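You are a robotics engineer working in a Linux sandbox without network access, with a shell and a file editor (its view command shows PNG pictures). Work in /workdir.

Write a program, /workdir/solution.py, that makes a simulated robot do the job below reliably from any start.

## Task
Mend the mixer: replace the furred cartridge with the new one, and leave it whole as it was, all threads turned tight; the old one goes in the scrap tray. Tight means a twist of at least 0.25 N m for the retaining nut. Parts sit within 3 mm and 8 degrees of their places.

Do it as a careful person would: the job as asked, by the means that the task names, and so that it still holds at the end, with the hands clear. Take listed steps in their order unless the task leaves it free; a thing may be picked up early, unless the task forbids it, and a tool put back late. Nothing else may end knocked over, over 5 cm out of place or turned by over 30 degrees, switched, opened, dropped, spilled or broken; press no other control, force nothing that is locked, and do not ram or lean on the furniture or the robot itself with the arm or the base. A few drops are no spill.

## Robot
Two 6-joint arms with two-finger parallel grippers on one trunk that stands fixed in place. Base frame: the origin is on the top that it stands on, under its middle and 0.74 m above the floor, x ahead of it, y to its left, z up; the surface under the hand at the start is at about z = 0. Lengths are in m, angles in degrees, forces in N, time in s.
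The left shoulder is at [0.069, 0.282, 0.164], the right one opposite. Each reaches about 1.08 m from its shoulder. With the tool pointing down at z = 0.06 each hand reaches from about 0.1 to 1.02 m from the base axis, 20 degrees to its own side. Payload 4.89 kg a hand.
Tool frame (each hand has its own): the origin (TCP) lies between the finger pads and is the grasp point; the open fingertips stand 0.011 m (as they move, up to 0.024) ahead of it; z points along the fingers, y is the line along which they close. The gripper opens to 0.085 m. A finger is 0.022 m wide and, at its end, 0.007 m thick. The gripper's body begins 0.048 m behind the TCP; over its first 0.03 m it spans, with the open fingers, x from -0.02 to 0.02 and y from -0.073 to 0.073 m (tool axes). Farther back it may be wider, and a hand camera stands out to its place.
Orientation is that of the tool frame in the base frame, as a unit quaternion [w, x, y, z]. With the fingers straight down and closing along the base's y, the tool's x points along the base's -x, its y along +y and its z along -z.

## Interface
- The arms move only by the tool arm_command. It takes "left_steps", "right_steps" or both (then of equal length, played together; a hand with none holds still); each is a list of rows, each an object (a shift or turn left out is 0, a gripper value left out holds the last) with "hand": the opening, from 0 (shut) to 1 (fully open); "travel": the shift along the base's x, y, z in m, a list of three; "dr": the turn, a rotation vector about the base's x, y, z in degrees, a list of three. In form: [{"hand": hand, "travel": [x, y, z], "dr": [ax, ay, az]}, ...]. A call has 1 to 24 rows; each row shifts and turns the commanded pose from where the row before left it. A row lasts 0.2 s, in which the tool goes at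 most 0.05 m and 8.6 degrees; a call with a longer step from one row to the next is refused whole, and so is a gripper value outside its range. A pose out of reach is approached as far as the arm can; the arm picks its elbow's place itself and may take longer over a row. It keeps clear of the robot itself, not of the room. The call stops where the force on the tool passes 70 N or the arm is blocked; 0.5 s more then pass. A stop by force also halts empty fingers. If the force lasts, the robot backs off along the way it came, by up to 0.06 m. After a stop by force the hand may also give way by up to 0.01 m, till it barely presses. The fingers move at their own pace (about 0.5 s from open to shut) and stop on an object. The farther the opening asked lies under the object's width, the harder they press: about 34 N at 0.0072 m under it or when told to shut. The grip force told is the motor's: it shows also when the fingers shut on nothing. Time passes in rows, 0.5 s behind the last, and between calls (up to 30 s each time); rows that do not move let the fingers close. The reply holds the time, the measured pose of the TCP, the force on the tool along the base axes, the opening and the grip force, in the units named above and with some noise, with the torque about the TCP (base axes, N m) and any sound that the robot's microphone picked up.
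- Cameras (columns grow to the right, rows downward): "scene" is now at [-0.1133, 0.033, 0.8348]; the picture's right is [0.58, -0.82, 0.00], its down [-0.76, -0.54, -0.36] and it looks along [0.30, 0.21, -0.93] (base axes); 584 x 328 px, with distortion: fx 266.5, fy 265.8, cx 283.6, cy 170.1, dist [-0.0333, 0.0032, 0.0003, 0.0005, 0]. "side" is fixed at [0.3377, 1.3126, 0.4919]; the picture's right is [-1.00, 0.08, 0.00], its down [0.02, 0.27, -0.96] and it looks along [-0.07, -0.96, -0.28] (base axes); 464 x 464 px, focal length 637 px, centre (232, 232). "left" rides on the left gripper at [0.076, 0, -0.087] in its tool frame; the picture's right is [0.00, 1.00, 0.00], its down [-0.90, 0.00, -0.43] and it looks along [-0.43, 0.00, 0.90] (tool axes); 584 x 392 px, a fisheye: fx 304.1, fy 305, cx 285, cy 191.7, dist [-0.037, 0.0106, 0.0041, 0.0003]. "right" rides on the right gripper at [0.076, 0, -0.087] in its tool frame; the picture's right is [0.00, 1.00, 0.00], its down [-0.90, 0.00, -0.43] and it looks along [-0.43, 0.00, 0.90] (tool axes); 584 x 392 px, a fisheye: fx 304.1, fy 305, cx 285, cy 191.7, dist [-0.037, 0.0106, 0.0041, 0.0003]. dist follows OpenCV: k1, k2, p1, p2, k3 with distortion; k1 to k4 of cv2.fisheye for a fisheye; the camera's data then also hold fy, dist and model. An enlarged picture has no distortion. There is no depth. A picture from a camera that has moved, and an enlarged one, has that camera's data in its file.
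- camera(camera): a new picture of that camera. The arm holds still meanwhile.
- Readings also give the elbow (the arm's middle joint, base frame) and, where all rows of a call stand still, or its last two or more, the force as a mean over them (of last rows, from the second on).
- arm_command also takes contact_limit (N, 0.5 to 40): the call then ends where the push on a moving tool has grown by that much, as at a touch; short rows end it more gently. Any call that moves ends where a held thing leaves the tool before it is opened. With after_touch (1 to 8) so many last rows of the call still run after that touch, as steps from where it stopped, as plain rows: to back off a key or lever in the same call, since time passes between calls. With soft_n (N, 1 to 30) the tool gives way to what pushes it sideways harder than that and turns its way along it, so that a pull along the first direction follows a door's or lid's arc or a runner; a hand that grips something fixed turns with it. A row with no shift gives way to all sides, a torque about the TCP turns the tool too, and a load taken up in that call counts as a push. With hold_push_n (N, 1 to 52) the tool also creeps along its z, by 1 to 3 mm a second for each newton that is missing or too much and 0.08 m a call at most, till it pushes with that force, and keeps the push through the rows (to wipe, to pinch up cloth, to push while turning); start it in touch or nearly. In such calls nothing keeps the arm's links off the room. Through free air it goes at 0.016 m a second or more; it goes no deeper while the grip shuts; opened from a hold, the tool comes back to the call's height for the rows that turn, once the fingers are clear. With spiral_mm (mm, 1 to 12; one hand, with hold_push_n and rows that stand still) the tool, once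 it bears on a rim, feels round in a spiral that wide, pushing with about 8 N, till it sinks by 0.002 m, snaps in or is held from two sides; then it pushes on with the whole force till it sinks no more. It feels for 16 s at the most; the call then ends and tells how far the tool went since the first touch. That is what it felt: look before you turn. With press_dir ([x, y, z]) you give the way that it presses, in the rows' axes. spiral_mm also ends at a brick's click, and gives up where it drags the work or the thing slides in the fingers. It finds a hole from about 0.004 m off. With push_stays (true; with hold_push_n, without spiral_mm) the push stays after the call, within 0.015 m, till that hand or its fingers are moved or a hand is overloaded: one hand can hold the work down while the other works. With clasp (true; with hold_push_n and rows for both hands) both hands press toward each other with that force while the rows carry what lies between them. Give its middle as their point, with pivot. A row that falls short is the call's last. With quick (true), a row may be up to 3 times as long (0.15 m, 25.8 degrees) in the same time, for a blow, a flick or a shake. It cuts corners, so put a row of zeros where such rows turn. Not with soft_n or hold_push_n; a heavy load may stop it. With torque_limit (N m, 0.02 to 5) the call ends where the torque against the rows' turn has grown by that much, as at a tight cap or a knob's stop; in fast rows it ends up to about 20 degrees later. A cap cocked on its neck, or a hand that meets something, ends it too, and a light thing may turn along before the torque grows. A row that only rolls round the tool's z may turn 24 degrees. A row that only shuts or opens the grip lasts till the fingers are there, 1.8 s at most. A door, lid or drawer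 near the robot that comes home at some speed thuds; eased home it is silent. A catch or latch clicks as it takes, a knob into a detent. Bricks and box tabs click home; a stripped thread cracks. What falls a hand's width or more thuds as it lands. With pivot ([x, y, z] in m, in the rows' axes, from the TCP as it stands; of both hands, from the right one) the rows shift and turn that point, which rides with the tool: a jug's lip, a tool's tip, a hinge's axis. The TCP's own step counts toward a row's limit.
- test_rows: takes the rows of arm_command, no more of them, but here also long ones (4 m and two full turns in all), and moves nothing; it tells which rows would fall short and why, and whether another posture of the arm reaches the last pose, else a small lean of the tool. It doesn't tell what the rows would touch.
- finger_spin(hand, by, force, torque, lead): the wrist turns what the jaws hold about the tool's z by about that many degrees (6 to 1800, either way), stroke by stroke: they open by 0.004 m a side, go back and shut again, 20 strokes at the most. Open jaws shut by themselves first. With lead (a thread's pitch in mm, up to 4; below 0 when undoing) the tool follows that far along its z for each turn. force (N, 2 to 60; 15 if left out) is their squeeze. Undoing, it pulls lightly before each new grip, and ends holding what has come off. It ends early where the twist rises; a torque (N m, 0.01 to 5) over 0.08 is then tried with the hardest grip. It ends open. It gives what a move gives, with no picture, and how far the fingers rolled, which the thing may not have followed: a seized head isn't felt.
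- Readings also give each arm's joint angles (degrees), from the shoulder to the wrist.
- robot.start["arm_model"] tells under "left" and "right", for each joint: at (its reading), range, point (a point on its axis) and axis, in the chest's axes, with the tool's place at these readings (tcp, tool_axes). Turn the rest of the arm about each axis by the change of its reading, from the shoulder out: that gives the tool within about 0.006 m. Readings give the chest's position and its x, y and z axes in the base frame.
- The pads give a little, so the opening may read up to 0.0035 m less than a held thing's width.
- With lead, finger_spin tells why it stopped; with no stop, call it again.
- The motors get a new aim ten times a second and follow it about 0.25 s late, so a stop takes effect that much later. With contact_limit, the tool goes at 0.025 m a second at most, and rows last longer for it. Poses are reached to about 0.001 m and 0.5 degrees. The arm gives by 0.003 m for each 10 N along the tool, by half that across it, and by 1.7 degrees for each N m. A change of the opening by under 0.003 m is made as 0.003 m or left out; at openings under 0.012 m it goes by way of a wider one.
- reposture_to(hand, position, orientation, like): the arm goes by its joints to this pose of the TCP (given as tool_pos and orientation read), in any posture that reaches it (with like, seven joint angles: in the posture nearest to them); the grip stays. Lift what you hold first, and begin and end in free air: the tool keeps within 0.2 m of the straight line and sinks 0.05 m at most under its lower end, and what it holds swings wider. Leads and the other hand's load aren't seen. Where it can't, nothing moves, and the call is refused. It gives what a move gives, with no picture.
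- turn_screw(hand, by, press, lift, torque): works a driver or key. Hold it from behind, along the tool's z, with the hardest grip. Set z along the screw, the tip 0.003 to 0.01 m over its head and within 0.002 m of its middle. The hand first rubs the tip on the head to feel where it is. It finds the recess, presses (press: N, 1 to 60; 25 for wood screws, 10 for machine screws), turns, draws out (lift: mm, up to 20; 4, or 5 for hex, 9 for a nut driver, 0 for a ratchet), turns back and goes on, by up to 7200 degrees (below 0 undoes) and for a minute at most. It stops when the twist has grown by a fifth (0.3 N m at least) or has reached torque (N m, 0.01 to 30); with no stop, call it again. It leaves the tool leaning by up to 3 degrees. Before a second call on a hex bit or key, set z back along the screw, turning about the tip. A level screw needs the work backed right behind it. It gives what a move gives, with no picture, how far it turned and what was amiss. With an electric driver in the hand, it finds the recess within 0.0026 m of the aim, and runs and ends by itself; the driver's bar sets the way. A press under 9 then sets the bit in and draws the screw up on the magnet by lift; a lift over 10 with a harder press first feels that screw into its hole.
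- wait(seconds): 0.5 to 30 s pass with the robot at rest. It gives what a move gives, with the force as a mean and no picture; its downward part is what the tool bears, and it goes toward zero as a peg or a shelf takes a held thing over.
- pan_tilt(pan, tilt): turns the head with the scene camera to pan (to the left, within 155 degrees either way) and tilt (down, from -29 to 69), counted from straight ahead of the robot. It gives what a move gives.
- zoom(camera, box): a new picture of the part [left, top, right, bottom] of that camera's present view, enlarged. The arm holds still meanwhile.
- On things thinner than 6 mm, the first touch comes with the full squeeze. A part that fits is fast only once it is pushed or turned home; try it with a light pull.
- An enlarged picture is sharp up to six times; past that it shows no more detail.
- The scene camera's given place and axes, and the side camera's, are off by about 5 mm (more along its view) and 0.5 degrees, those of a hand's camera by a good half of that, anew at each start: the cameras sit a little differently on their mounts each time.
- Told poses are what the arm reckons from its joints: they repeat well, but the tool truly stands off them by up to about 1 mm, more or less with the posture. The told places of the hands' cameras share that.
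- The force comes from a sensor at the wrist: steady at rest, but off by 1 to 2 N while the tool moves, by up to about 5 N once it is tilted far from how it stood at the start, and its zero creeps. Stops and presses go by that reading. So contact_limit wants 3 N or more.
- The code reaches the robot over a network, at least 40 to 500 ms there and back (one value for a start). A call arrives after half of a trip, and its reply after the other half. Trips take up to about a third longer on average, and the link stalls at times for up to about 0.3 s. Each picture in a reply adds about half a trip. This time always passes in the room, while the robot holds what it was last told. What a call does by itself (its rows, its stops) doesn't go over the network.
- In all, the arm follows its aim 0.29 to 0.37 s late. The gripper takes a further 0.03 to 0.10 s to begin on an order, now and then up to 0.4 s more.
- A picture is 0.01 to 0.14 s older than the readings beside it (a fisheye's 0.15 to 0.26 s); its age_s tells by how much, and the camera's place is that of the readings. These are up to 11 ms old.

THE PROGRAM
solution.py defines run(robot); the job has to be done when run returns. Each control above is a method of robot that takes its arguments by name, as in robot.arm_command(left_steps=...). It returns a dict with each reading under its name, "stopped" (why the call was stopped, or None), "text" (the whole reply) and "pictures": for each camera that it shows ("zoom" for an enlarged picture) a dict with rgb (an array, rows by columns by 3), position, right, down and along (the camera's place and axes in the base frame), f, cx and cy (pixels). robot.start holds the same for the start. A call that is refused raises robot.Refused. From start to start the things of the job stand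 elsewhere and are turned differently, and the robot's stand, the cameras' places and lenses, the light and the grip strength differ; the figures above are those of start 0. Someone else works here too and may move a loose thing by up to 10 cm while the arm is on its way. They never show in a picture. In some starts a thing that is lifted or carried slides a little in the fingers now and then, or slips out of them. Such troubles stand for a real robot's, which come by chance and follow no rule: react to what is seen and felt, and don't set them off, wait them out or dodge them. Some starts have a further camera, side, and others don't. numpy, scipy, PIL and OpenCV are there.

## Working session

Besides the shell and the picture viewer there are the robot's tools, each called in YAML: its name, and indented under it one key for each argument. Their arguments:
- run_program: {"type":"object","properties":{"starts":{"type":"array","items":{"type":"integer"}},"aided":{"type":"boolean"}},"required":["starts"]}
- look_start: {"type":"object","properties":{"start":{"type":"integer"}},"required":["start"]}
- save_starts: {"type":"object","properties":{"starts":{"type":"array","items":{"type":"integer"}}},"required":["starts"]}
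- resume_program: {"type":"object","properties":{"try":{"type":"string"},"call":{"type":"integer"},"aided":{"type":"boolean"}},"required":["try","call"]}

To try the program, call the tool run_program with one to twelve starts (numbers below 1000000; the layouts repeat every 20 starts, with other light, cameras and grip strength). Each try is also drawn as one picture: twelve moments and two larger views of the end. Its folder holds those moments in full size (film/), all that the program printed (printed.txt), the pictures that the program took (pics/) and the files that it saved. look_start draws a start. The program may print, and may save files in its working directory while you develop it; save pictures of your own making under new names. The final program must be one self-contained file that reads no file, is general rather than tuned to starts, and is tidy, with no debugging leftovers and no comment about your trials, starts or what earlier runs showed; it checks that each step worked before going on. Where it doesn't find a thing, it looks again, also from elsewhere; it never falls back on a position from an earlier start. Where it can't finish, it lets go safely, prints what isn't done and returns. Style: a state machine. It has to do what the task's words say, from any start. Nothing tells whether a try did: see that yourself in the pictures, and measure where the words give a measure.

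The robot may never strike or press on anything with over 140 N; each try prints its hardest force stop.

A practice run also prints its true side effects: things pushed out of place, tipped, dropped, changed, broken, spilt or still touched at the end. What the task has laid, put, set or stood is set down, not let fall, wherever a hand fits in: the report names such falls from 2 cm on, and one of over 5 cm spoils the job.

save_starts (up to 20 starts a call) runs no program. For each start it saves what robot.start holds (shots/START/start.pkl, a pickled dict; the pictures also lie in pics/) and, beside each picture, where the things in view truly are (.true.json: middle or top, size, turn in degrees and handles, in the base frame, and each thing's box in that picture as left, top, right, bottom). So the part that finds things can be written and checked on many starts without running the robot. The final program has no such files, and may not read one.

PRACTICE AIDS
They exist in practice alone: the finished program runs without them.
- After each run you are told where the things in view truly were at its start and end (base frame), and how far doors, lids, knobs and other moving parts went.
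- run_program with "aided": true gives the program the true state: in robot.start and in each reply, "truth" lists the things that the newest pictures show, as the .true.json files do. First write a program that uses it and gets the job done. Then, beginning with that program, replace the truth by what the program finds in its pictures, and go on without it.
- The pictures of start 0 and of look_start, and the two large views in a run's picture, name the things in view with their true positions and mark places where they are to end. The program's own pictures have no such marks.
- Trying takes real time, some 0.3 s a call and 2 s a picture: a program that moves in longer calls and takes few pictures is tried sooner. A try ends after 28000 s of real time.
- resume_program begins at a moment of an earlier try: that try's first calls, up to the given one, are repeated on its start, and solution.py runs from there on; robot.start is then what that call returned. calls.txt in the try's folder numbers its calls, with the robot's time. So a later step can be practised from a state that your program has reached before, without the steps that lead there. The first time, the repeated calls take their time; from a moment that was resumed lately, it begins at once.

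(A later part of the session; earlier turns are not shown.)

```bash
mkdir -p /workdir/src; cd /workdir/src; cat > a_geom.py <<'E'
"""Replaces the cartridge of a basin mixer.

Poses are 4 x 4 matrices in the base frame.  A part's own frame stands in the middle of its
underside, z up and x toward its nose (spout, lug or handle).  Lengths are in m, angles in degrees.
"""
import cv2
import numpy as np
from numpy.linalg import inv, norm
from scipy.spatial.transform import Rotation

MM = 0.001


# ----------------------------------------------------------------------------- poses

def frame(position=(0, 0, 0), yaw=0.0, rotation=None):
    pose = np.eye(4)
    pose[:3, :3] = Rotation.from_euler("z", yaw, degrees=True).as_matrix() if rotation is None else rotation
    pose[:3, 3] = position
    return pose


def turned(vector):
    return frame(rotation=Rotation.from_rotvec(vector, degrees=True).as_matrix())


def nudge(x):
    """The pose change made of a shift in mm and a rotation vector."""
    return frame(np.asarray(x[:3]) * MM) @ turned(x[3:6])


def raised(pose, height):
    return frame((0, 0, height)) @ pose


def apply(pose, points):
    return np.asarray(points) @ pose[:3, :3].T + pose[:3, 3]


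def yaw_of(pose):
    return np.degrees(np.arctan2(pose[1, 0] - pose[0, 1] * np.sign(pose[2, 2]),
                                 pose[0, 0] + pose[1, 1] * np.sign(pose[2, 2])))


def lean_of(pose):
    return np.degrees(np.arccos(np.clip(pose[2, 2], -1, 1)))


def wrapped(angle):
    return (angle + 180) % 360 - 180


def rotation_between(a, b):
    return Rotation.from_matrix(b[:3, :3] @ a[:3, :3].T).as_rotvec(degrees=True)


def corners(x, y, z):
    return np.array([(a, b, c) for a in x for b in y for c in z])


FLIP = np.diag([1.0, -1.0, -1.0, 1.0])


def downward(position, yaw):
    """A tool pose with the fingers down and the camera toward yaw."""
    return frame(position, yaw) @ FLIP


E
cat > b_shapes.py <<'E'
# ----------------------------------------------------------------------------- shapes
# An edge is a list of rows: point, outward direction, tangent, and the tint that its inner side
# has more of than its outer side (ANY where every change of colour will do).

ANY, BLUE, RED, PALE, NOT_GREEN = (0, 0, 0), (-0.7, 0, 0.7), (0.8, -0.4, -0.4), (0.9, 0, -0.3), (0, -0.7, 0.7)


def edge(points, outward, tangents, tint):
    return np.hstack([np.broadcast_to(np.asarray(a, float), (len(points), 3))
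                      for a in (points, outward, tangents, tint)])


def circle(radius, z, tint=ANY, centre=(0, 0), count=60):
    angle = (np.arange(count) + 0.5) / count * 2 * np.pi
    radial = np.stack([np.cos(angle), np.sin(angle), 0 * angle], 1)
    return edge(radial * radius + [*centre, z], radial, np.cross([0, 0, 1], radial), tint)


def line(a, b, outward, tint=ANY, count=12):
    a, b = np.array(a, float), np.array(b, float)
    return edge(a + np.outer((np.arange(count) + 0.5) / count, b - a), outward, (b - a) / norm(b - a), tint)


def rectangle(x0, x1, half, z, tint=ANY, count=12):
    return np.vstack([line((x0, s * half, z), (x1, s * half, z), (0, s, 0), tint, count) for s in (-1, 1)]
                     + [line((x, -half, z), (x, half, z), (s, 0, 0), tint, count) for x, s in ((x0, -1), (x1, 1))])


def tube(radius, z0, z1, bore=-1.0):
    def inside(p):
        r = np.hypot(p[..., 0], p[..., 1])
        return (p[..., 2] > z0) & (p[..., 2] < z1) & (r < radius) & (r > bore)
    return inside


def block(x0, x1, y0, y1, z0, z1):
    return lambda p: np.all((p > (x0, y0, z0)) & (p < (x1, y1, z1)), axis=-1)


def placed(solids, pose):
    """The solids of a thing whose frame stands at pose."""
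    back = inv(pose)
    return [lambda p, solid=solid: solid(apply(back, p)) for solid in solids]


def hidden(points, eye, solids):
    """Which of the points the solids hide from the eye."""
    way = eye - points
    reach = norm(way, axis=1, keepdims=True)
    steps = np.concatenate([np.arange(1.2, 20, 1.0), np.arange(20, 300, 3.0)]) * MM
    rays = points[:, None] + np.minimum(steps / reach, 0.85)[..., None] * way[:, None]
    return np.any([solid(rays).any(1) for solid in solids] + [np.zeros(len(points), bool)], axis=0)


class Shape:
    """What a thing looks like: its edges as seen from an eye, and the solids that hide them (in mm)."""

    def __init__(self, edges, solids):
        self.edges = edges
        self.solids = [lambda p, solid=solid: solid(p / MM) for solid in solids]

    def visible(self, view, pose):
        eye = apply(inv(pose), view.pose[:3, 3])
        edges = np.vstack(self.edges(eye / MM)) * np.repeat([MM, 1, 1, 1], 3)
        points = apply(pose, edges[:, :3])
        covered = hidden(edges[:, :3], eye, self.solids) | hidden(points, view.pose[:3, 3], view.blinds)
        return edges[~covered & view.shows(view.pixels(points))]


def plate_edges(eye):
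    return ([rectangle(-69.7, 109.7, 74.7, 13.8, BLUE, 30), rectangle(86, 102.2, 55.3, 13.8, PALE, 14)]
            + [circle(4.6, 32.3, PALE, (x, y), 12) for x in (-29, 29) for y in (-29, 29)])


def dots(z):
    return [circle(2.97, z, BLUE, (0, 6), 20), circle(2.97, z, RED, (0, -6), 20)]


def cartridge_edges(eye):
    return [circle(17.5, 30.1, NOT_GREEN), circle(12, 30.1, PALE, count=48), circle(12, 49.4, count=48),
            rectangle(-4.5, 4.5, 4.5, 67.8, count=6), line((19.5, -3, 22), (19.5, 3, 22), (1, 0, 0), PALE, 8),
            *[line((19, s * 3.87, 23), (19, s * 3.87, 26), (0, s, 0), PALE, 6) for s in (-1, 1)]]


TAP = [tube(32, 30, 45), tube(28, 30, 150), block(0, 122, -18, 18, 70, 112)]
HANDLE = [tube(25, 150, 175.5), block(15, 96, -16, 16, 160, 188)]
PLATE = Shape(plate_edges, TAP)
WHOLE_MIXER = Shape(lambda eye: plate_edges(eye) + dots(176.3), TAP + HANDLE)
CARTRIDGE = Shape(cartridge_edges, [tube(17.1, 0, 29.6), tube(11.6, 0, 49.2), block(-4.2, 4.2, -4.2, 4.2, 0, 67.5)])


E
cat > c_vision.py <<'E'
# ----------------------------------------------------------------------------- seeing

class View:
    """An enlarged picture with the pose of its camera and the solids that stand in its way."""

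    def __init__(self, picture, pose, blinds=()):
        self.rgb = cv2.GaussianBlur(picture["rgb"].astype(np.float32), (0, 0), 0.8)
        self.f, self.centre = picture["f"], np.array([picture["cx"], picture["cy"]])
        self.pose, self.blinds = pose, list(blinds)

    def pixels(self, points, pose=None):
        local = apply(inv(self.pose if pose is None else pose), points)
        return self.f * local[..., :2] / np.maximum(local[..., 2:], MM) + self.centre

    def shows(self, pixels):
        return np.all((pixels > 2) & (pixels < np.array(self.rgb.shape[1::-1]) - 3), axis=-1)

    def colours(self, pixels):
        flat = pixels.reshape(-1, 2).astype(np.float32)
        padded = np.pad(flat, ((0, -len(flat) % 1024), (0, 0))).reshape(-1, 1024, 2)
        found = cv2.remap(self.rgb, padded, None, cv2.INTER_LINEAR, borderMode=cv2.BORDER_REPLICATE)
        return found.reshape(-1, 3)[:len(flat)].reshape(pixels.shape[:-1] + (3,))

    def scale(self, point):
        """Pixels to the metre at that point."""
        return self.f / apply(inv(self.pose), point)[2]


def camera_pose(picture):
    axes = np.array([picture["right"], picture["down"], picture["along"]]).T
    return frame(picture["position"], rotation=Rotation.from_matrix(axes).as_matrix())


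def drawn(view, pose, edges):
    """Pixels, outward normals and tangents of the edges in the picture."""
    pixels = view.pixels(apply(pose, edges[:, :3]))
    along = view.pixels(apply(pose, edges[:, :3] + 0.1 * MM * edges[:, 6:9])) - pixels
    along /= norm(along, axis=1, keepdims=True) + 1e-12
    normals = along[:, ::-1] * [1, -1]
    out = view.pixels(apply(pose, edges[:, :3] + 0.1 * MM * edges[:, 3:6])) - pixels
    return pixels, normals * np.where(np.sum(normals * out, 1) < 0, -1, 1)[:, None], along


def contrast(step, tint):
    """How strong an edge is whose inner side has that much more colour than its outer side."""
    return np.where(np.any(tint, -1), np.sum(step * tint, -1), norm(step, axis=-1) / np.sqrt(3))


def match(view, pose, edges, reach):
    """For each edge point the best edge of the picture within reach: pixel, normal, weight."""
    pixels, normals, along = drawn(view, pose, edges)
    far = max(3.0, reach * view.scale(apply(pose, edges[:, :3].mean(0))))
    offsets = np.arange(-np.ceil(far) - 1, np.ceil(far) + 1.1, 0.5)
    strips = (pixels[:, None, None] + offsets[:, None, None] * normals[:, None, None]
              + np.arange(-2, 3)[:, None] * along[:, None, None])
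    profile = view.colours(strips).mean(2)
    strength = contrast(profile[:, :-4] - profile[:, 4:], edges[:, None, 9:12])
    before, here, after, offsets = strength[:, :-2], strength[:, 1:-1], strength[:, 2:], offsets[3:-3]
    peaks = (here >= before) & (here > after) & (here > 3)
    best = np.arange(len(edges)), np.argmax(peaks * here * np.exp(-(offsets / far) ** 2), 1)
    bend = np.minimum(before[best] - 2 * here[best] + after[best], -1e-6)
    shift = peaks[best] * (offsets[best[1]] + 0.25 * (before[best] - after[best]) / bend)
    return pixels + shift[:, None] * normals, normals, peaks[best] * np.minimum(here[best] / 12, 1)


def fit(views, shape, pose, spread, reach, mount_spread=(1e-6,) * 6):
    """Lays the shape's edges on those of the pictures.

    spread tells how far the pose may be off along and about its own axes (mm, degrees), and
    mount_spread the same for the camera.  Returns the pose, the share of the edges that was
    found, and the change to the camera's pose.
    """
    sigma, x = np.concatenate([spread, mount_spread]), np.zeros(12)
    cameras = [view.pose for view in views]
    reaches = [reach * 0.6 ** k for k in range(12) if reach * 0.6 ** k > 0.8 * MM] + [0.8 * MM, 0.6 * MM]
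    for reach in reaches:
        now, found = pose @ nudge(x), []
        for view, camera in zip(views, cameras):
            view.pose = camera @ nudge(x[6:])
            edges = shape.visible(view, now)
            if len(edges) < 12:
                return now, 0.0, np.eye(4)
            found.append((view, camera, edges[:, :3], view.scale(apply(now, edges[:, :3].mean(0))),
                          *match(view, now, edges, reach)))

        def misses(x):
            return np.concatenate([
                np.sum((view.pixels(apply(pose @ nudge(x), points), camera @ nudge(x[6:])) - pixels) * normals, 1) / scale
                for view, camera, points, scale, pixels, normals, _ in found])

        strengths = np.concatenate([f[-1] for f in found])
        miss = misses(x)
        slopes = np.stack([(misses(x + 0.01 * unit) - miss) / 0.01 for unit in np.eye(12)], 1)
        for _ in range(4):
            weights = strengths / (1 + (miss / (0.35 * reach)) ** 2) ** 2 * 20 * len(views) / len(miss) / (0.1 * MM) ** 2
            step = -np.linalg.solve(slopes.T @ (weights[:, None] * slopes) + np.diag(sigma ** -2),
                                    slopes.T @ (weights * miss) + x / sigma ** 2)
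            x, miss = x + step, miss + slopes @ step
    close = max(0.35 * MM, 0.7 / min(f[3] for f in found))
    return pose @ nudge(x), float(np.mean((strengths > 0) & (np.abs(miss) < close))), nudge(x[6:])


class Map:
    """The table from above, as a picture shows it at one height, sorted by colour."""
    CELL = 0.004

    def __init__(self, view, height, x=(0.04, 0.76), y=(-0.46, 0.62)):
        self.xy = np.stack(np.meshgrid(np.arange(*x, self.CELL), np.arange(*y, self.CELL), indexing="ij"), -1)
        pixels = view.pixels(np.dstack([self.xy, np.full(self.xy.shape[:2], height)]))
        self.seen = view.shows(pixels)
        light = np.log(view.colours(pixels) + 8)
        hue = light[..., [0, 2]] - light[..., [1]]
        warm = self.seen & (hue[..., 0] > 0.05) & (hue[..., 0] < 0.5) & (hue[..., 1] < -0.15)
        red, blue = np.moveaxis(hue - (np.median(hue[warm], axis=0) if warm.sum() > 200 else (0.2, -0.33)), -1, 0)
        self.wood = self.seen & (np.abs(red) < 0.13) & (blue > -0.3) & (blue < 0.14)
        self.blue = self.seen & (blue - red > 0.6) & (blue > 0.35)
        self.red = self.seen & (red > 0.4) & (blue > 0.05)
        self.green = self.seen & (red < -0.3) & (blue < 0.4)

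    def rectangle(self, mask, length, width):
        """The pose of the rectangle that the mask fills best while leaving its surround clear, and its score."""
        cells = int(np.hypot(length, width) / 2 / self.CELL) + 5
        grid = np.stack(np.meshgrid(*[np.arange(-cells, cells + 1) * self.CELL] * 2, indexing="ij"), -1)
        best = None, -1.0
        for yaw in range(0, 180, 4):
            beyond = np.max(np.abs(grid @ frame(yaw=yaw)[:2, :2]) - (length / 2, width / 2), -1)
            inner, surround = beyond < 0, (beyond > 0.002) & (beyond < 0.016)
            kernel = inner / inner.sum() - surround / surround.sum()
            score = cv2.filter2D(mask.astype(np.float32), -1, kernel.astype(np.float32), borderType=cv2.BORDER_REPLICATE)
            at = np.unravel_index(np.argmax(score), score.shape)
            if score[at] > best[1]:
                best = frame([*self.xy[at], 0], yaw), float(score[at])
        return best

    def clearance(self):
        """How far each cell is from anything but bare table."""
        bare = cv2.medianBlur(self.wood.astype(np.uint8), 3)
        return cv2.distanceTransform(np.pad(bare, 1), cv2.DIST_L2, 5)[1:-1, 1:-1] * self.CELL


E
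cat > d_arm.py <<'E'
# ----------------------------------------------------------------------------- moving

class Trouble(Exception):
    """A step did not work out."""


class Slipped(Trouble):
    """The held part has left the fingers."""


class Arm:
    STROKE = 0.085       # the gripper's widest opening
    STIFFNESS = 3300.0   # N to the metre along the tool
    WRIST_SIDE = 0.133   # how far the tool stands beside the plane of the arm

    def __init__(self, robot, side):
        self.robot, self.side = robot, side
        self.reading, self.sounds = robot.start, []
        self.base = np.array(robot.start["arm_model"][side]["point"][0][:2])
        self.lens = robot.start["pictures"][side]
        self.told_mount = inv(self.pose) @ camera_pose(self.lens)
        self.mount = self.told_mount

    @property
    def pose(self):
        w, x, y, z = self.reading[self.side + "_orientation"]
        return frame(self.reading[self.side + "_tool_pos"], rotation=Rotation.from_quat([x, y, z, w]).as_matrix())

    @property
    def height(self):
        return self.reading[self.side + "_tool_pos"][2]

    @property
    def force(self):
        return np.array(self.reading[self.side + "_force"])

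    @property
    def twist(self):
        return self.reading[self.side + "_moment"][2]

    @property
    def opening(self):
        return self.reading[self.side + "_gripper_width"]

    def middle_yaw(self, position):
        """The yaw of the tool at that place with the last joint in the middle of its range."""
        x, y = position[:2] - self.base
        beside = np.arcsin(min(1.0, self.WRIST_SIDE / np.hypot(x, y)))
        return 180 + np.degrees(np.arctan2(y, x) + (beside if self.side == "left" else -beside))

    def roll(self, pose):
        return wrapped(yaw_of(pose) - self.middle_yaw(pose[:3, 3]))

    def rows(self, goals, pace=0.048):
        """Rows from the present pose through the goals, turning the way that the last joint can."""
        rows, last = [], self.pose
        for goal in goals:
            ends = []
            for pose in (last, goal):
                lean = rotation_between(downward((0, 0, 0), yaw_of(pose)), pose)
                ends.append(np.r_[pose[:3, 3], lean, self.middle_yaw(pose[:3, 3]) + self.roll(pose)])
            way = ends[1] - ends[0]
            count = int(np.ceil(max(norm(way[:3]) / pace, norm(way[3:]) / 8.3, 1e-6)))
            for k in range(1, count + 1):
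                at = ends[0] + way * k / count
                pose = frame(at[:3]) @ turned(at[3:6]) @ downward((0, 0, 0), at[6])
                rows.append(row(pose[:3, 3] - last[:3, 3], rotation_between(last, pose)))
                last = pose
        return rows

    def play(self, rows, **options):
        """Plays the rows; tells whether a touch or a twist has ended them."""
        for first in range(0, len(rows), 24):
            self.reading = self.robot.arm_command(**{self.side + "_steps": rows[first:first + 24]}, **options)
            text, stopped = self.reading["text"], self.reading["stopped"]
            self.sounds += [line[7:] for line in text.splitlines() if line.startswith("heard: ")]
            if "out of reach" in text:
                raise Trouble(f"the {self.side} arm fell short")
            if stopped:
                return True
        return False

    def move(self, *goals, opening=None, rest=1):
        """Goes through free air."""
        rows = self.rows(goals) + [{}] * rest
        if opening is not None:
            rows[0] = dict(rows[0], hand=self.share(opening))
        if self.play(rows):
            raise Trouble(f"the {self.side} arm was stopped: {self.reading['stopped']}")

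    def feel(self, goal, limit, pace):
        """Goes toward the goal till it touches something; tells whether it did."""
        return self.play(self.rows([goal], pace), contact_limit=limit)

    def share(self, opening):
        return float(np.clip(opening / self.STROKE, 0, 1))

    def grip(self, opening):
        self.play([{"hand": self.share(opening)}])

    def reaches(self, *goals):
        rows = self.rows(goals, pace=0.2)
        return "fall short" not in self.robot.test_rows(**{self.side + "_steps": rows[:24]})["text"]

    def look(self, points, blinds=()):
        """An enlarged picture of those points from the hand's camera."""
        local = apply(inv(self.pose @ self.mount), points)
        aside = np.maximum(norm(local[:, :2], axis=1, keepdims=True), 1e-9)
        pixels = self.lens["f"] * np.arctan2(aside, local[:, 2:]) * local[:, :2] / aside
        picture = zoom(self.robot, self.side, self.lens, pixels + (self.lens["cx"], self.lens["cy"]))
        tool = frame(self.pose[:3, 3], rotation=(camera_pose(picture) @ inv(self.told_mount))[:3, :3])
        half = self.opening / 2
        fingers = [block(-0.0125, 0.0125, y, y + 0.012, -0.03, 0.026) for y in (half + 0.0003, -half - 0.0123)]
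        links = [block(-0.022, 0.022, y, y + 0.04, -0.08, -0.005) for y in (half + 0.0003, -half - 0.0403)]
        view = View(picture, tool @ self.mount, [*blinds, *placed(fingers + links, tool)])
        view.tool = tool
        return view


def row(shift=(0, 0, 0), turn=(0, 0, 0)):
    return {"travel": [float(v) for v in shift], "dr": [float(v) for v in turn]}


def zoom(robot, camera, lens, pixels):
    size = np.array(lens["rgb"].shape[1::-1])
    low, high = np.clip(pixels.min(0), 0, size - 40), np.clip(pixels.max(0), 40, size)
    return robot.zoom(camera=camera, box=[float(v) for v in (*low, *high)])["pictures"]["zoom"]


E
cat > e_job1.py <<'E'
class Part:
    def __init__(self, name, width, grip, seat, entry, squeeze, height):
        self.name, self.width, self.grip, self.seat, self.entry, self.squeeze, self.height = name, width, grip, seat, entry, squeeze, height
        self.grasp = downward((0, 0, grip), 0)
LEVER = Part("lever", 0.048, 0.0256, 0.151, 0.016, 0.01, .033)
DOME = Part("dome", 0.052, 0.028, 0.115, 0.026, 0.01, .033)
NUT = Part("nut", 0.047, 0.024, 0.119, 0.02, 0.01, .022)
RING = Part("ring", 0.033, 0.0245, 0.129, 0.02, 0.004, .008)
OLD = Part("old", 0.024, 0.057, 0.099, 0.028, 0.005, .068)
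NEW = Part("new", 0.024, 0.057, 0.099, 0.028, 0.005, .068)
CRUISE = 0.235
PLATE_BOX = corners((-0.08, 0.12), (-0.085, 0.085), (0.014,))

def say(*a): print(*a)

class Job:
    def __init__(s, robot):
        s.robot = robot
        s.left, s.arm = Arm(robot, "left"), Arm(robot, "right")
        s.laid = {}

    def park(s):
        a = s.left; p = a.pose[:3, 3]; d = p[:2] - a.base
        goals = []
        for ang in np.linspace(np.degrees(np.arctan2(d[1], d[0])), 140, 6)[1:]:
            q = np.array([*(a.base + 0.5 * frame(yaw=ang)[:2, 0]), 0.45])
            goals.append(downward(q, a.middle_yaw(q)))
        a.move(*goals, rest=0)
        s.arm.move(downward((0.45, 0, 0.42), 180), rest=0)

    def survey(s):
        s.robot.pan_tilt(pan=0, tilt=62)
        lens = s.robot.camera(camera="scene")["pictures"]["scene"]
        px = View(lens, camera_pose(lens)).pixels(corners((0.05, 0.75), (-0.44, 0.58), (0,)))
        pic = zoom(s.robot, "scene", lens, px)
        view = View(pic, camera_pose(pic)); TAG(view, 'survey')
        m = Map(view, 0.012)
        P, sc = m.rectangle(0.5 * m.blue + 0.5 * (m.seen & ~m.wood), 0.18, 0.15)
        fits = [fit([view], PLATE, P @ frame(yaw=y) @ frame((-0.02, 0, 0)), (10, 10, 1, .1, .1, 5), 0.008) for y in (0, 180)]
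        s.mixer = max(fits, key=lambda f: f[1])[0]
        s.mixer = frame([*s.mixer[:2, 3], 0], yaw_of(s.mixer))
        s.scrap, sr = m.rectangle(m.red, 0.13, 0.12)
        s.spares, sg = m.rectangle(m.green, 0.13, 0.12)
        say('survey', sc, [f[1] for f in fits], sr, sg, s.mixer[:2, 3], yaw_of(s.mixer))
        cl = m.clearance(); xy = m.xy
        s.spots = {}
        taken = []
        dist = norm(xy - s.mixer[:2, 3], axis=-1)
        for part in (RING, NUT, DOME, LEVER):
            ok = (cl > 0.065) & (xy[..., 0] > s.mixer[0, 3] + 0.1) & (dist > 0.17) & (xy[..., 1] > -0.11)
            if part is LEVER: ok &= np.roll(cl, 20, 0) > 0.03
            for t in taken:
                for back in ((0, 0.04, 0.07) if part is LEVER else (0,)):
                    ok &= norm(xy - (back, 0) - t, axis=-1) > 0.085 - back / 3
            cost = np.where(ok, dist - 2 * np.minimum(cl, 0.1), 9)
            at = np.unravel_index(np.argmin(cost), cost.shape)
            assert ok[at]
            taken.append(xy[at]); s.spots[part] = frame([*xy[at], 0], 180)
        say('spots', np.array(taken).round(3).tolist())

    def calibrate(s):
        a = s.arm; views = []
        top = s.mixer @ downward((0, 0, 0.25), 0)
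        a.move(raised(top, 0.05), top, rest=2)
        roll = a.roll(top)
        offs = [0, 72, -72] if abs(roll) < 95 else [0, -72 * np.sign(roll), -144 * np.sign(roll)]
        for prev, off in zip([0] + offs, offs):
            if off != prev: a.play([row(turn=(0, 0, 24 * np.sign(off - prev)))] * int(abs(off - prev) / 24) + [{}] * 2)
            views.append(a.look(apply(s.mixer, np.vstack([PLATE_BOX, corners((-.03, .03), (-.03, .03), (.18,))])))); TAG(views[-1], 'cal')
        s.mixer, q, change = fit(views, WHOLE_MIXER, s.mixer, (15, 15, .1, .15, .15, 3), 0.018, (3, 3, 5, .4, .4, .4))
        a.mount = a.mount @ change
        say('cal', q, change[:3, 3] * 1000, rotation_between(np.eye(4), change), s.mixer[:3, 3], yaw_of(s.mixer), s.mixer[:2, 2] * 57.3)
        a.play([row(turn=(0, 0, -24 * np.sign(off)))] * int(abs(off) / 24))

    def see_mixer(s, tag):
        v = s.arm.look(apply(s.mixer, np.vstack([PLATE_BOX, corners((-.03, .03), (-.03, .03), (.15,))])))
        P, q, _ = fit([v], PLATE, s.mixer, (5, 5, .3, .01, .01, 3), 0.008)
        d = inv(s.mixer) @ P
        say('  mixer', tag, round(q, 2), (d[:3, 3] * 1000).round(2), round(yaw_of(d), 2))
        if q > 0.5: s.mixer = frame((0, 0, s.mixer[2, 3] - P[2, 3])) @ P
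        TAG(v, 'mixer ' + tag, mixer=s.mixer)

    def see_held(s, part, tag):
        a = s.arm; P = a.pose @ inv(part.grasp); r = 0.03
        v = a.look(apply(P, corners((-r, r), (-r, r), (0, part.height)))); TAG(v, f'held {part.name} {tag}', pose=P, w=a.opening)
        return v

    def close(s, part):
        a = s.arm; a.grip(part.width - part.squeeze)
        if abs(a.opening - part.width) > 0.003: raise Trouble('grip ' + part.name)

    def check(s, part):
        if abs(s.arm.opening - part.width) > 0.003: raise Slipped(part.name)

    def down_to(s, goal, part):
        a = s.arm
        a.move(raised(goal, part.height - part.grip + 0.035), opening=part.width + 0.016, rest=0)
        if a.feel(goal, 8, 0.005): raise Trouble('touch on the way to ' + part.name)
        e = goal[:3, 3] - a.pose[:3, 3]
        say('  at', part.name, (e * 1000).round(1))

    def take_off(s, part):
        a = s.arm
        seat = s.mixer @ frame((0, 0, part.seat))
        if part is not LEVER:
            a.move(s.mixer @ downward((0, 0, CRUISE), 0), rest=2)
            s.see_mixer('before ' + part.name)
            seat = s.mixer @ frame((0, 0, part.seat))
            v = a.look(apply(seat, corners((-.03, .03), (-.03, .03), (0, part.height)))); TAG(v, f'seated {part.name}', pose=seat)
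        goal = seat @ part.grasp
        if part is NUT:
            a.play(s.turn_rows(-150 - a.roll(a.pose)))
            goal = frame(goal[:3, 3], yaw_of(a.pose) - yaw_of(goal)) @ frame(-goal[:3, 3]) @ goal
        s.down_to(goal, part)
        a.sounds.clear()
        s.close(part)
        if part in (LEVER, DOME): s.pull(part)
        if part is NUT: s.unscrew()
        up = raised(a.pose, CRUISE - a.height)
        if a.feel(raised(a.pose, 0.012), 8, 0.002): raise Trouble('stuck ' + part.name)
        a.move(up)
        s.check(part)
        s.see_held(part, 'off')

    def turn_rows(s, angle, lead=0.0, step=24):
        n = int(np.ceil(abs(angle) / step))
        return [row((0, 0, lead * angle / 360 / n), (0, 0, angle / n))] * n

    def pull(s, part):
        a = s.arm
        a.play([row((0, 0, 0.0018))] * 2 + [{}] * 2)
        axis = a.pose[:3, 0]
        for rock in (0.7, 1.2, 1.8, 2.5, 3.2):
            if a.force[2] > -5: return
            a.play([row(turn=axis * rock), {}, row(turn=-axis * rock), row(turn=-axis * rock), {}, row(turn=axis * rock), {}, {}])
        if a.force[2] < -5: raise Trouble('does not come off')

    def unscrew(s):
        a = s.arm
        for k in range(6):
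            if k:
                a.grip(0.06); a.play(s.turn_rows(-288) + [{}]); s.close(NUT)
            if k == 0:
                a.play(s.turn_rows(24, 0.0015, 8) + [{}] * 2)
                a.play(s.turn_rows(264, 0.0015) + [{}])
            else: a.play(s.turn_rows(288, 0.0015) + [{}])
            if k >= 3:
                a.play([row((0, 0, 0.0025))] + [{}] * 2)
                if a.force[2] > -4: return
                a.play([row((0, 0, -0.0025))])
        raise Trouble('nut stays')

    def lay(s, part, spot):
        a = s.arm
        goal = spot @ part.grasp
        way = goal[:3, 3] - a.pose[:3, 3]; way[2] = 0
        mid = downward(a.pose[:3, 3] + way * min(1, 0.09 / norm(way)), yaw_of(goal))
        if part is NUT: a.play(s.turn_rows(a.roll(goal) - a.roll(a.pose)))
        a.move(mid, raised(goal, 0.06), rest=0)
        s.check(part)
        a.move(raised(goal, 0.004), rest=0)
        if not a.feel(raised(goal, -0.004), 4, 0.001): raise Trouble('no table')
        say('  laid', part.name, ((a.pose - goal)[:3, 3] * 1000).round(1))
        a.grip(part.width + 0.016)
        s.laid[part] = frame([*a.pose[:2, 3], spot[2, 3]], yaw_of(a.pose))
        P = s.laid[part]
        a.move(raised(a.pose, 0.06), P @ downward((-0.02, 0, part.height + 0.075), 0), opening=None, rest=1)
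        v = a.look(apply(P, corners((-.04, .1 if part is LEVER else .04), (-.04, .04), (0, part.height)))); TAG(v, f'laid {part.name}', pose=P)
        a.move(downward([*(a.pose[:2, 3] * .6 + s.mixer[:2, 3] * .4), CRUISE], yaw_of(a.pose)), opening=0.085, rest=0)

    def pick(s, part):
        a = s.arm
        if part is NEW:
            P = frame([*s.spares[:2, 3], 0.004], 180)
            hover = P @ downward((-0.02, 0, 0.125), 0)
            mid = downward([*(s.mixer[:2, 3] * .5 + hover[:2, 3] * .5), CRUISE - .015], 180)
            a.move(downward([*s.mixer[:2, 3], CRUISE], 180), mid, hover, rest=2)
            v = a.look(apply(P, corners((-.06, .06), (-.06, .06), (0, .07)))); TAG(v, 'wide new', pose=P)
            fits = [fit([v], CARTRIDGE, P @ frame((dx, dy, 0)), (10, 10, .3, .1, .1, 1), 0.008) for dx in (-.012, 0, .012) for dy in (-.01, .01)]
            P = max(fits, key=lambda f: f[1])[0]
            angles = np.arange(-90, 90, 2.)
            red = v.colours(v.pixels(np.array([apply(P @ frame(yaw=y), (0.019, 0, 0.025)) for y in angles])))[:, 0]
            P = P @ frame(yaw=angles[np.argmax(np.convolve(red, np.ones(11), 'same'))])
            P, q, _ = fit([v], CARTRIDGE, P, (1, 1, .3, .1, .1, 5), 0.002)
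            say('  new', q, P[:3, 3], yaw_of(P))
            P = frame([*P[:2, 3], 0.004], yaw_of(P))
            a.move(P @ downward((-0.01, 0, 0.105), 0), rest=2)
            v = a.look(apply(P, corners((-.03, .03), (-.03, .03), (0, .07))))
            P, q, _ = fit([v], CARTRIDGE, P, (2, 2, .5, .1, .1, 5), 0.002); TAG(v, 'table new', pose=P)
            say('  new', q, P[:3, 3], yaw_of(P))
        else:
            P = s.laid[part]
            mid = downward([*(a.pose[:2, 3] * .5 + P[:2, 3] * .5), CRUISE], 180)
            a.move(mid, P @ downward((0, 0, part.height + 0.06), 0), rest=2)
            v = a.look(apply(P, corners((-.04, .1 if part is LEVER else .04), (-.04, .04), (0, part.height)))); TAG(v, f'table {part.name}', pose=P)
        s.down_to(P @ part.grasp, part)
        s.close(part)
        mid = downward([*(a.pose[:2, 3] * .5 + s.mixer[:2, 3] * .5), CRUISE - .015], yaw_of(s.mixer))
        a.move(raised(a.pose, 0.06), mid, s.mixer @ downward((0, 0, CRUISE), 0), rest=2)
        s.check(part)

    def fit_on(s, part):
        a = s.arm
        s.see_mixer('with ' + part.name)
        v = s.see_held(part, 'on')
        held = inv(part.grasp)
        if part is NEW:
            P, q, _ = fit([v], CARTRIDGE, v.tool @ held, (2, .5, 2, .3, 3, 3), 0.002)
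            d = inv(v.tool @ held) @ P
            say('  held', q, d[:3, 3] * 1000, rotation_between(np.eye(4), d))
            held = inv(v.tool) @ P
        yaw = 0
        if part is NUT:
            a.play(s.turn_rows(138 - a.roll(a.pose))); yaw = yaw_of(a.pose) - yaw_of(s.mixer)
        goal = s.mixer @ frame((0, 0, part.seat), yaw) @ inv(held)
        a.move(raised(goal, part.entry + 0.004), rest=1)
        s.check(part)
        a.sounds.clear()
        for k in range(4):
            touched = a.feel(raised(goal, -0.004), 6 + 2 * k, 0.0015)
            left = a.height - goal[2, 3]
            say('  seat', part.name, touched, ((a.pose - goal)[:3, 3] * 1000).round(1), a.force)
            if left < (0.0065 if part is NUT else 0.003): break
            a.play([row((0, 0, 0.002))])
        else: raise Trouble('does not go on')
        if part in (DOME, LEVER):
            for k in range(8):
                a.play([row((0, 0, -0.001))] * 2 + [{}] * 2)
                if a.sounds[-1:] == ['snap'] or a.force[2] > 48: break
            a.play([row((0, 0, max(0, a.force[2] - 3) / a.STIFFNESS))] + [{}] * 2)
            say('  snapped', a.sounds, (a.height - goal[2, 3]) * 1000)
        if part is NUT: s.screw()
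        a.grip(part.width + 0.016)
        a.move(raised(a.pose, CRUISE - a.height), rest=0)
        if part is NUT: a.play(s.turn_rows(-30 - a.roll(a.pose)))

    def screw(s):
        a = s.arm; total = 0
        for k in range(7):
            if k:
                a.grip(0.06); a.play(s.turn_rows(138 - a.roll(a.pose)) + [{}]); s.close(NUT)
            y0 = a.roll(a.pose)
            fast = np.clip(1030 - total, 0, 288)
            tight = fast > 0 and a.play(s.turn_rows(-fast, 0.0015), torque_limit=0.25)
            if not tight and fast < 280: tight = a.play(s.turn_rows(fast - 288, 0.0015, 6), torque_limit=0.2)
            total += y0 - a.roll(a.pose)
            say('  screwed', round(total), tight, a.twist, a.force)
            if tight:
                for j in range(12):
                    a.play([row(turn=(0, 0, -2))] + [{}] * 2)
                    if abs(a.twist) > 0.4: return
        raise Trouble('not tight')

    def run(s):
        s.park(); s.survey(); s.calibrate()
        for part in (LEVER, DOME, NUT, RING, OLD):
            say('== off', part.name, s.arm.reading['time'])
            s.take_off(part)
            if part is OLD:
                a = s.arm
                P = frame([*s.scrap[:2, 3], 0.004], 180)
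                a.move(P @ downward((-0.03, 0, 0.2), 0), rest=1)
                v = a.look(apply(P, corners((-.15, .15), (-.15, .15), (0,)))); TAG(v, 'scrap', pose=P)
                m = Map(v, 0.03); Q, q = m.rectangle(m.red, 0.13, 0.12); say('  scrap', q, Q[:2, 3], s.scrap[:2, 3])
                s.lay(part, P)
            else: s.lay(part, s.spots[part])
        for part in (NEW, RING, NUT, DOME, LEVER):
            say('== on', part.name, s.arm.reading['time'])
            s.pick(part); s.fit_on(part)
        s.arm.move(s.mixer @ downward((0, 0, 0.25), 0), rest=2)
        s.see_mixer('end')
        say('done', s.arm.reading['time'])

def run(robot):
    Job(robot).run()
E
cat > dev.py <<'E'

# ======================================================================= development only
import pickle, traceback, time as _time
np.set_printoptions(precision=4, suppress=True, linewidth=170)
_LOG = []
_F = open('trace.txt', 'w')
_print = print
def print(*a):
    _print(*a); _print('#', *a, file=_F, flush=True)
def TAG(view, tag, **k):
    view.meta.update(tag=tag, **k)
    with open('views.pkl', 'wb') as f: pickle.dump(_LOG, f)
_vinit = View.__init__
def _vi(self, picture, pose, blinds=()):
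    _vinit(self, picture, pose, blinds)
    self.meta = dict(n=picture.get('n'), f=picture['f'], cx=picture['cx'], cy=picture['cy'], cam=pose, truth=picture.get('truth'), reading=_Proxy.last)
    _LOG.append(self.meta)
View.__init__ = _vi
class _Proxy:
    last = None
    def __init__(s, r): s._r = r; s.start = r.start; s.Refused = r.Refused; s.n = 0; s.seen = {}
    def __getattr__(s, name):
        def call(**k):
            r = getattr(s._r, name)(**k); s.n += 1
            side = 'left' if 'left_steps' in k else 'right'
            rows = k.get(side + '_steps')
            d = f'{s.n:4d} {name[:7]}'
            if rows:
                hands = [round(x['hand'] * 85, 1) for x in rows if 'hand' in x]
                d += f" {side[0]} n={len(rows)} d={(np.sum([x.get('travel', [0, 0, 0]) for x in rows], 0) * 1000).round(1)} r={np.sum([x.get('dr', [0, 0, 0]) for x in rows], 0).round(1)} {hands or ''}"
            d += ' ' + ' '.join(f'{a}={np.round(b, 2) if not isinstance(b, str) else b}' for a, b in k.items() if not a.endswith('steps'))
            if 'time' in r:
                _Proxy.last = {a: b for a, b in r.items() if a not in ('text', 'pictures', 'truth')}
                d += f" -> t={r['time']} p={r[side + '_tool_pos']} j6={r[side + '_joint angles'][-1]} F={r[side + '_force']} M={r[side + '_moment']} w={r[side + '_gripper_width']} g={r[side + '_gripper_force']}"
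            if r.get('stopped'): d += f"\n        STOP {r['stopped']}"
            for ln in r.get('text', '').split('\n'):
                if ln and ln != 'taken' and not ln.startswith(('time:', 'left_', 'right_', 'chest', 'head pan', 'left joints', 'right joints')) and 'times; it has' not in ln and ln != r.get('stopped'): d += '\n        >> ' + ln[:200]
            for p in (r.get('pictures') or {}).values(): p['n'] = s.n; p['truth'] = r.get('truth')
            for t in r.get('truth') or []:
                c = t.get('centre')
                if c is None or 'switch' in t['name']: continue
                key = (tuple(c), t.get('yaw'), t.get('tilt'))
                if s.seen.get(t['name']) != key: d += f"\n        true {t['name']} {c} yaw {t.get('yaw')} tilt {t.get('tilt')}"
                s.seen[t['name']] = key
            _print(d, file=_F, flush=True)
            return r
        return call
_run = run
def run(robot):
    p = _Proxy(robot)
    try: _run(p)
    except Exception:
        print(traceback.format_exc()[-700:])
        for c in ('right', 'scene'): p.camera(camera=c)
    with open('views.pkl', 'wb') as f: pickle.dump(_LOG, f)
E
cat a_geom.py b_shapes.py c_vision.py d_arm.py e_job1.py dev.py > ../solution.py; cd ..
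mkdir -p /tmp/t; cd /tmp/t; python3 - <<'E'
import pickle,sys,numpy as np
ns={};exec(open('/workdir/solution.py').read(),ns);globals().update(ns)
import time
for n in (19,16,0):
    L=pickle.load(open(f'/workdir/runs/020_start{n}/log.pkl','rb'))
    pic=L[0]['pic'];view=View(pic,camera_pose(pic));m=Map(view,0.012)
    P,sc=m.rectangle(0.5*m.blue+0.5*(m.seen&~m.wood),0.18,0.15)
    fits=[fit([view],PLATE,P@frame(yaw=y)@frame((-0.02,0,0)),(10,10,1,.1,.1,5),0.008) for y in (0,180)]
    M=max(fits,key=lambda f:f[1])[0];print(sc,[f[1] for f in fits],M[:3,3],yaw_of(M))
    M=frame([*M[:2,3],0],yaw_of(M))
    vs=[]
    for l in L[1:7]:
        c=camera_pose(l['pic']);c[:3,3]=l['p']-c[:3,:3]@[0,.0319,.1111];vs.append(View(l['pic'],c))
    t=time.time();M2,q,ch=fit(vs[:3],WHOLE_MIXER,M@frame((.008,-.008,0),2),(15,15,.1,.15,.15,3),0.018,(3,3,5,.4,.4,.4))
    print(q,ch[:3,3]*1000,rotation_between(np.eye(4),ch),M2[:3,3],yaw_of(M2),M2[:2,2]*57.3,time.time()-t)
    for v in vs[3:]:
        v.pose=v.pose@ch
        for sh in (PLATE,WHOLE_MIXER):
            P,q,_=fit([v],sh,M2,(5,5,.3,.01,.01,3),0.008);d=inv(M2)@P;print('   ',round(q,2),(d[:3,3]*1000).round(2),round(yaw_of(d),2),end='')
        print()
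E
```

```text
0.6818318367004395 [0.44680851063829785, 0.6896551724137931] [0.2305 0.2008 0.0004] -178.88559202859292
0.9653061224489796 [-0.2481 -2.8621 -6.5254] [-0.0373  0.3018  0.1136] [ 0.2288  0.2056 -0.    ] -178.72469691647916 [-0.0499 -0.0973] 0.217559814453125Traceback (most recent call last):
  File "<stdin>", line 19, in <module>
TypeError: print() got an unexpected keyword argument 'end'
```

```bash
cd /tmp/t; cat > t1.py <<'E'
import pickle,sys,numpy as np
exec(''.join(open('/workdir/src/'+f).read() for f in ('a_geom.py','b_shapes.py','c_vision.py')))
np.set_printoptions(precision=4, suppress=True, linewidth=170)
import time
for n in (19,16,0):
    L=pickle.load(open(f'/workdir/runs/020_start{n}/log.pkl','rb'))
    pic=L[0]['pic'];view=View(pic,camera_pose(pic));m=Map(view,0.012)
    P,sc=m.rectangle(0.5*m.blue+0.5*(m.seen&~m.wood),0.18,0.15)
    fits=[fit([view],PLATE,P@frame(yaw=y)@frame((-0.02,0,0)),(10,10,1,.1,.1,5),0.008) for y in (0,180)]
    M=max(fits,key=lambda f:f[1])[0];print(sc,[f[1] for f in fits],M[:3,3],yaw_of(M))
    M=frame([*M[:2,3],0],yaw_of(M))
    vs=[]
    for l in L[1:7]:
        c=camera_pose(l['pic']);c[:3,3]=l['p']-c[:3,:3]@[0,.0319,.1111];vs.append(View(l['pic'],c))
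    t=time.time();M2,q,ch=fit(vs[:3],WHOLE_MIXER,M@frame((.008,-.008,0),2),(15,15,.1,.15,.15,3),0.018,(3,3,5,.4,.4,.4))
    print(q,ch[:3,3]*1000,rotation_between(np.eye(4),ch),M2[:3,3],yaw_of(M2),M2[:2,2]*57.3,time.time()-t)
    for v in vs[3:]:
        v.pose=v.pose@ch
        for sh in (PLATE,WHOLE_MIXER):
            P,q,_=fit([v],sh,M2,(5,5,.3,.01,.01,3),0.008);d=inv(M2)@P;print('   ',round(q,2),(d[:3,3]*1000).round(2),round(yaw_of(d),2),end='')
        print()
E
python3 t1.py
```

```text
0.6818318367004395 [0.44680851063829785, 0.6896551724137931] [0.2305 0.2008 0.0004] -178.88559202859292
0.9653061224489796 [-0.2481 -2.8621 -6.5254] [-0.0373  0.3018  0.1136] [ 0.2288  0.2056 -0.    ] -178.72469691647916 [-0.0499 -0.0973] 0.2204146385192871
    0.98 [-0.01 -0.15 -0.13] -0.01    1.0 [ 0.01 -0.15 -0.16] -0.01
    1.0 [-0.03 -0.01  0.  ] 0.02    1.0 [-0.01 -0.01 -0.04] 0.02
    0.98 [-0.09  0.05 -0.27] -0.01    1.0 [-0.05  0.05 -0.33] -0.01
0.7102493047714233 [0.3611111111111111, 0.7797619047619048] [0.2097 0.0887 0.0017] -109.8705133272545
0.9241803278688525 [ 1.2529  0.9723 -2.7889] [-0.1426  0.0485 -0.0538] [ 0.2067  0.079  -0.    ] -110.85006638001985 [0.0287 0.0235] 0.2041013240814209
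    0.97 [0.12 0.02 0.19] -0.05    1.0 [ 0.13 -0.01  0.16] -0.03
    1.0 [-0.11 -0.01  0.38] 0.02    1.0 [-0.09 -0.02  0.33] 0.02
    0.98 [-0.16  0.13  0.16] -0.01    0.98 [-0.1   0.08  0.13] 0.01
0.7008602619171143 [0.7171052631578947, 0.46875] [ 0.2348  0.1037 -0.0042] 121.77641689148284
0.9276859504132231 [ 2.9746 -0.3163  4.2414] [-0.0741 -0.0127  0.0107] [0.2468 0.1048 0.    ] 121.342742536118 [ 0.0001 -0.0858] 0.20499873161315918
    0.98 [-0.14 -0.28  0.08] -0.04    1.0 [-0.18 -0.24  0.09] -0.06
    1.0 [ 0.22 -0.29  0.17] -0.01    1.0 [ 0.21 -0.26  0.2 ] -0.02
    0.98 [ 0.03 -0.04  0.09] -0.02    1.0 [ 0.01 -0.01  0.12] -0.04
```

run_program:
  starts: [0]
  aided: true

```text
start 0: the program ran to its end; ended at 216 s after 134 calls; force stops 0; side effects: mx cartridge is still touched; picture: runs/021_start0/film.png
truly, at the start (base frame, m): guest room mixer middle [0.234, 0.125, 0.064], turned -148.0 degrees; new cartridge middle [0.27, 0.379, 0.038], turned -87.0 degrees; dome cover middle [0.246, 0.104, 0.131], turned -148.0 degrees; tap lever middle [0.229, 0.133, 0.167], turned -148.0 degrees; scrap top [0.308, -0.1, 0.004], turned -106.0 degrees; mixer leaflet middle [0.474, 0.396, 0.133], turned -90.0 degrees; plant bay light switch middle [0.46, -0.455, 0.344], turned to 18.0 degrees (shut 0.0, open 18.0); scrap tray middle [0.308, -0.1, 0.015], turned -106.0 degrees
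truly, at the end (base frame, m): guest room mixer middle [0.234, 0.124, 0.064], turned -149.0 degrees; new cartridge middle [0.249, 0.099, 0.163], turned -64.0 degrees; thrust ring middle [0.428, 0.064, 0.004], turned -90.0 degrees; retaining nut middle [0.467, -0.012, 0.011], turned 88.0 degrees; dome cover middle [0.512, 0.084, 0.016], turned -90.0 degrees; tap lever middle [0.45, -0.096, 0.016], turned -90.0 degrees; furred cartridge middle [0.302, -0.1, 0.038], turned -90.0 degrees; scrap top [0.308, -0.1, 0.004], turned -106.0 degrees; scrap tray middle [0.308, -0.1, 0.015], turned -106.0 degrees; spares tray middle [0.271, 0.379, 0.006], turned -87.0 degrees; mixer leaflet middle [0.474, 0.396, 0.133], turned -90.0 degrees
truly, parts that move: plant bay light switch turns from 0 (shut) to 18 (open) degrees: 18 at the start, 18 to 18 on the way, 18 at the end
survey 0.6969662308692932 [0.743421052631579, 0.4716981132075472] 0.9745510220527649 0.8687179088592529 [0.2349 0.1036] 121.85340748049465
spots [[0.428, 0.064], [0.468, -0.012], [0.512, 0.084], [0.484, -0.096]]
cal 0.9388145315487572 [2.8744 0.0754 4.6437] [-0.0786  0.0122 -0.0373] [0.2469 0.1047 0.    ] 121.35778348453343 [-0.0321 -0.0976]
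== off lever 23.7
  at lever [-0.4 -0.3 -0.3]
  laid lever [0.2 0.5 0.4]
== off dome 48.9
  mixer before dome 1.0 [-0.3   0.19 -0.15] 0.03
  at dome [ 0.4  0.1 -1. ]
  laid dome [0.2 0.3 1.3]
== off nut 77.0
  mixer before nut 1.0 [0.09 0.05 0.08] -0.03
  at nut [0.1 0.1 0.4]
  laid nut [-0.1 -0.3 -0.8]
== off ring 138.1
  mixer before ring 1.0 [-0.34  0.18 -0.1 ] -0.03
  at ring [-0.5 -0.7  0.6]
  laid ring [ 0.7  0.4 -0.3]
== off old 161.1
  mixer before old 1.0 [-0.06 -0.08 -0.12] 0.0
  at old [-0.1  0.2 -0.7]
  scrap 0.9628483653068542 [ 0.308 -0.1  ] [ 0.304 -0.1  ]
  laid old [0.5 0.3 1. ]
== on new 186.1
  new 0.19745222929936307 [0.2672 0.3822 0.0039] 100.11211981586672
  new 0.1346153846153846 [0.2675 0.3829 0.0039] 98.86836181360091
  at new [-0.5 -0.3 -0.3]
  mixer with new 1.0 [ 0.08  0.24 -0.01] -0.02
  held 0.25 [-0.903   0.6187 -0.0846] [-0.2862  1.3609 -0.7297]
  seat new True [ 0.4  0.8 28. ] [ 0.3 -0.1  1.1]
  seat new True [ 0.8  1.  27.4] [ 0.3 -0.2  1.2]
  seat new True [ 0.7  0.6 27.3] [0.6 0.6 2. ]
  seat new True [ 0.5  0.7 27.3] [0.  0.5 1.8]
Traceback (most recent call last):
  File "solution.py", line 754, in run
    try: _run(p)
         ~~~~^^^
  File "solution.py", line 703, in run
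    Job(robot).run()
    ~~~~~~~~~~~~~~^^
  File "solution.py", line 697, in run
    s.pick(part); s.fit_on(part)
                  ~~~~~~~~^^^^^^
  File "solution.py", line 653, in fit_on
    else: raise Trouble('does not go on')
          ^^^^^^^^^^^^^^^^^^^^^^^^^^^^^^^
<run_path>.Trouble: does not go on
```

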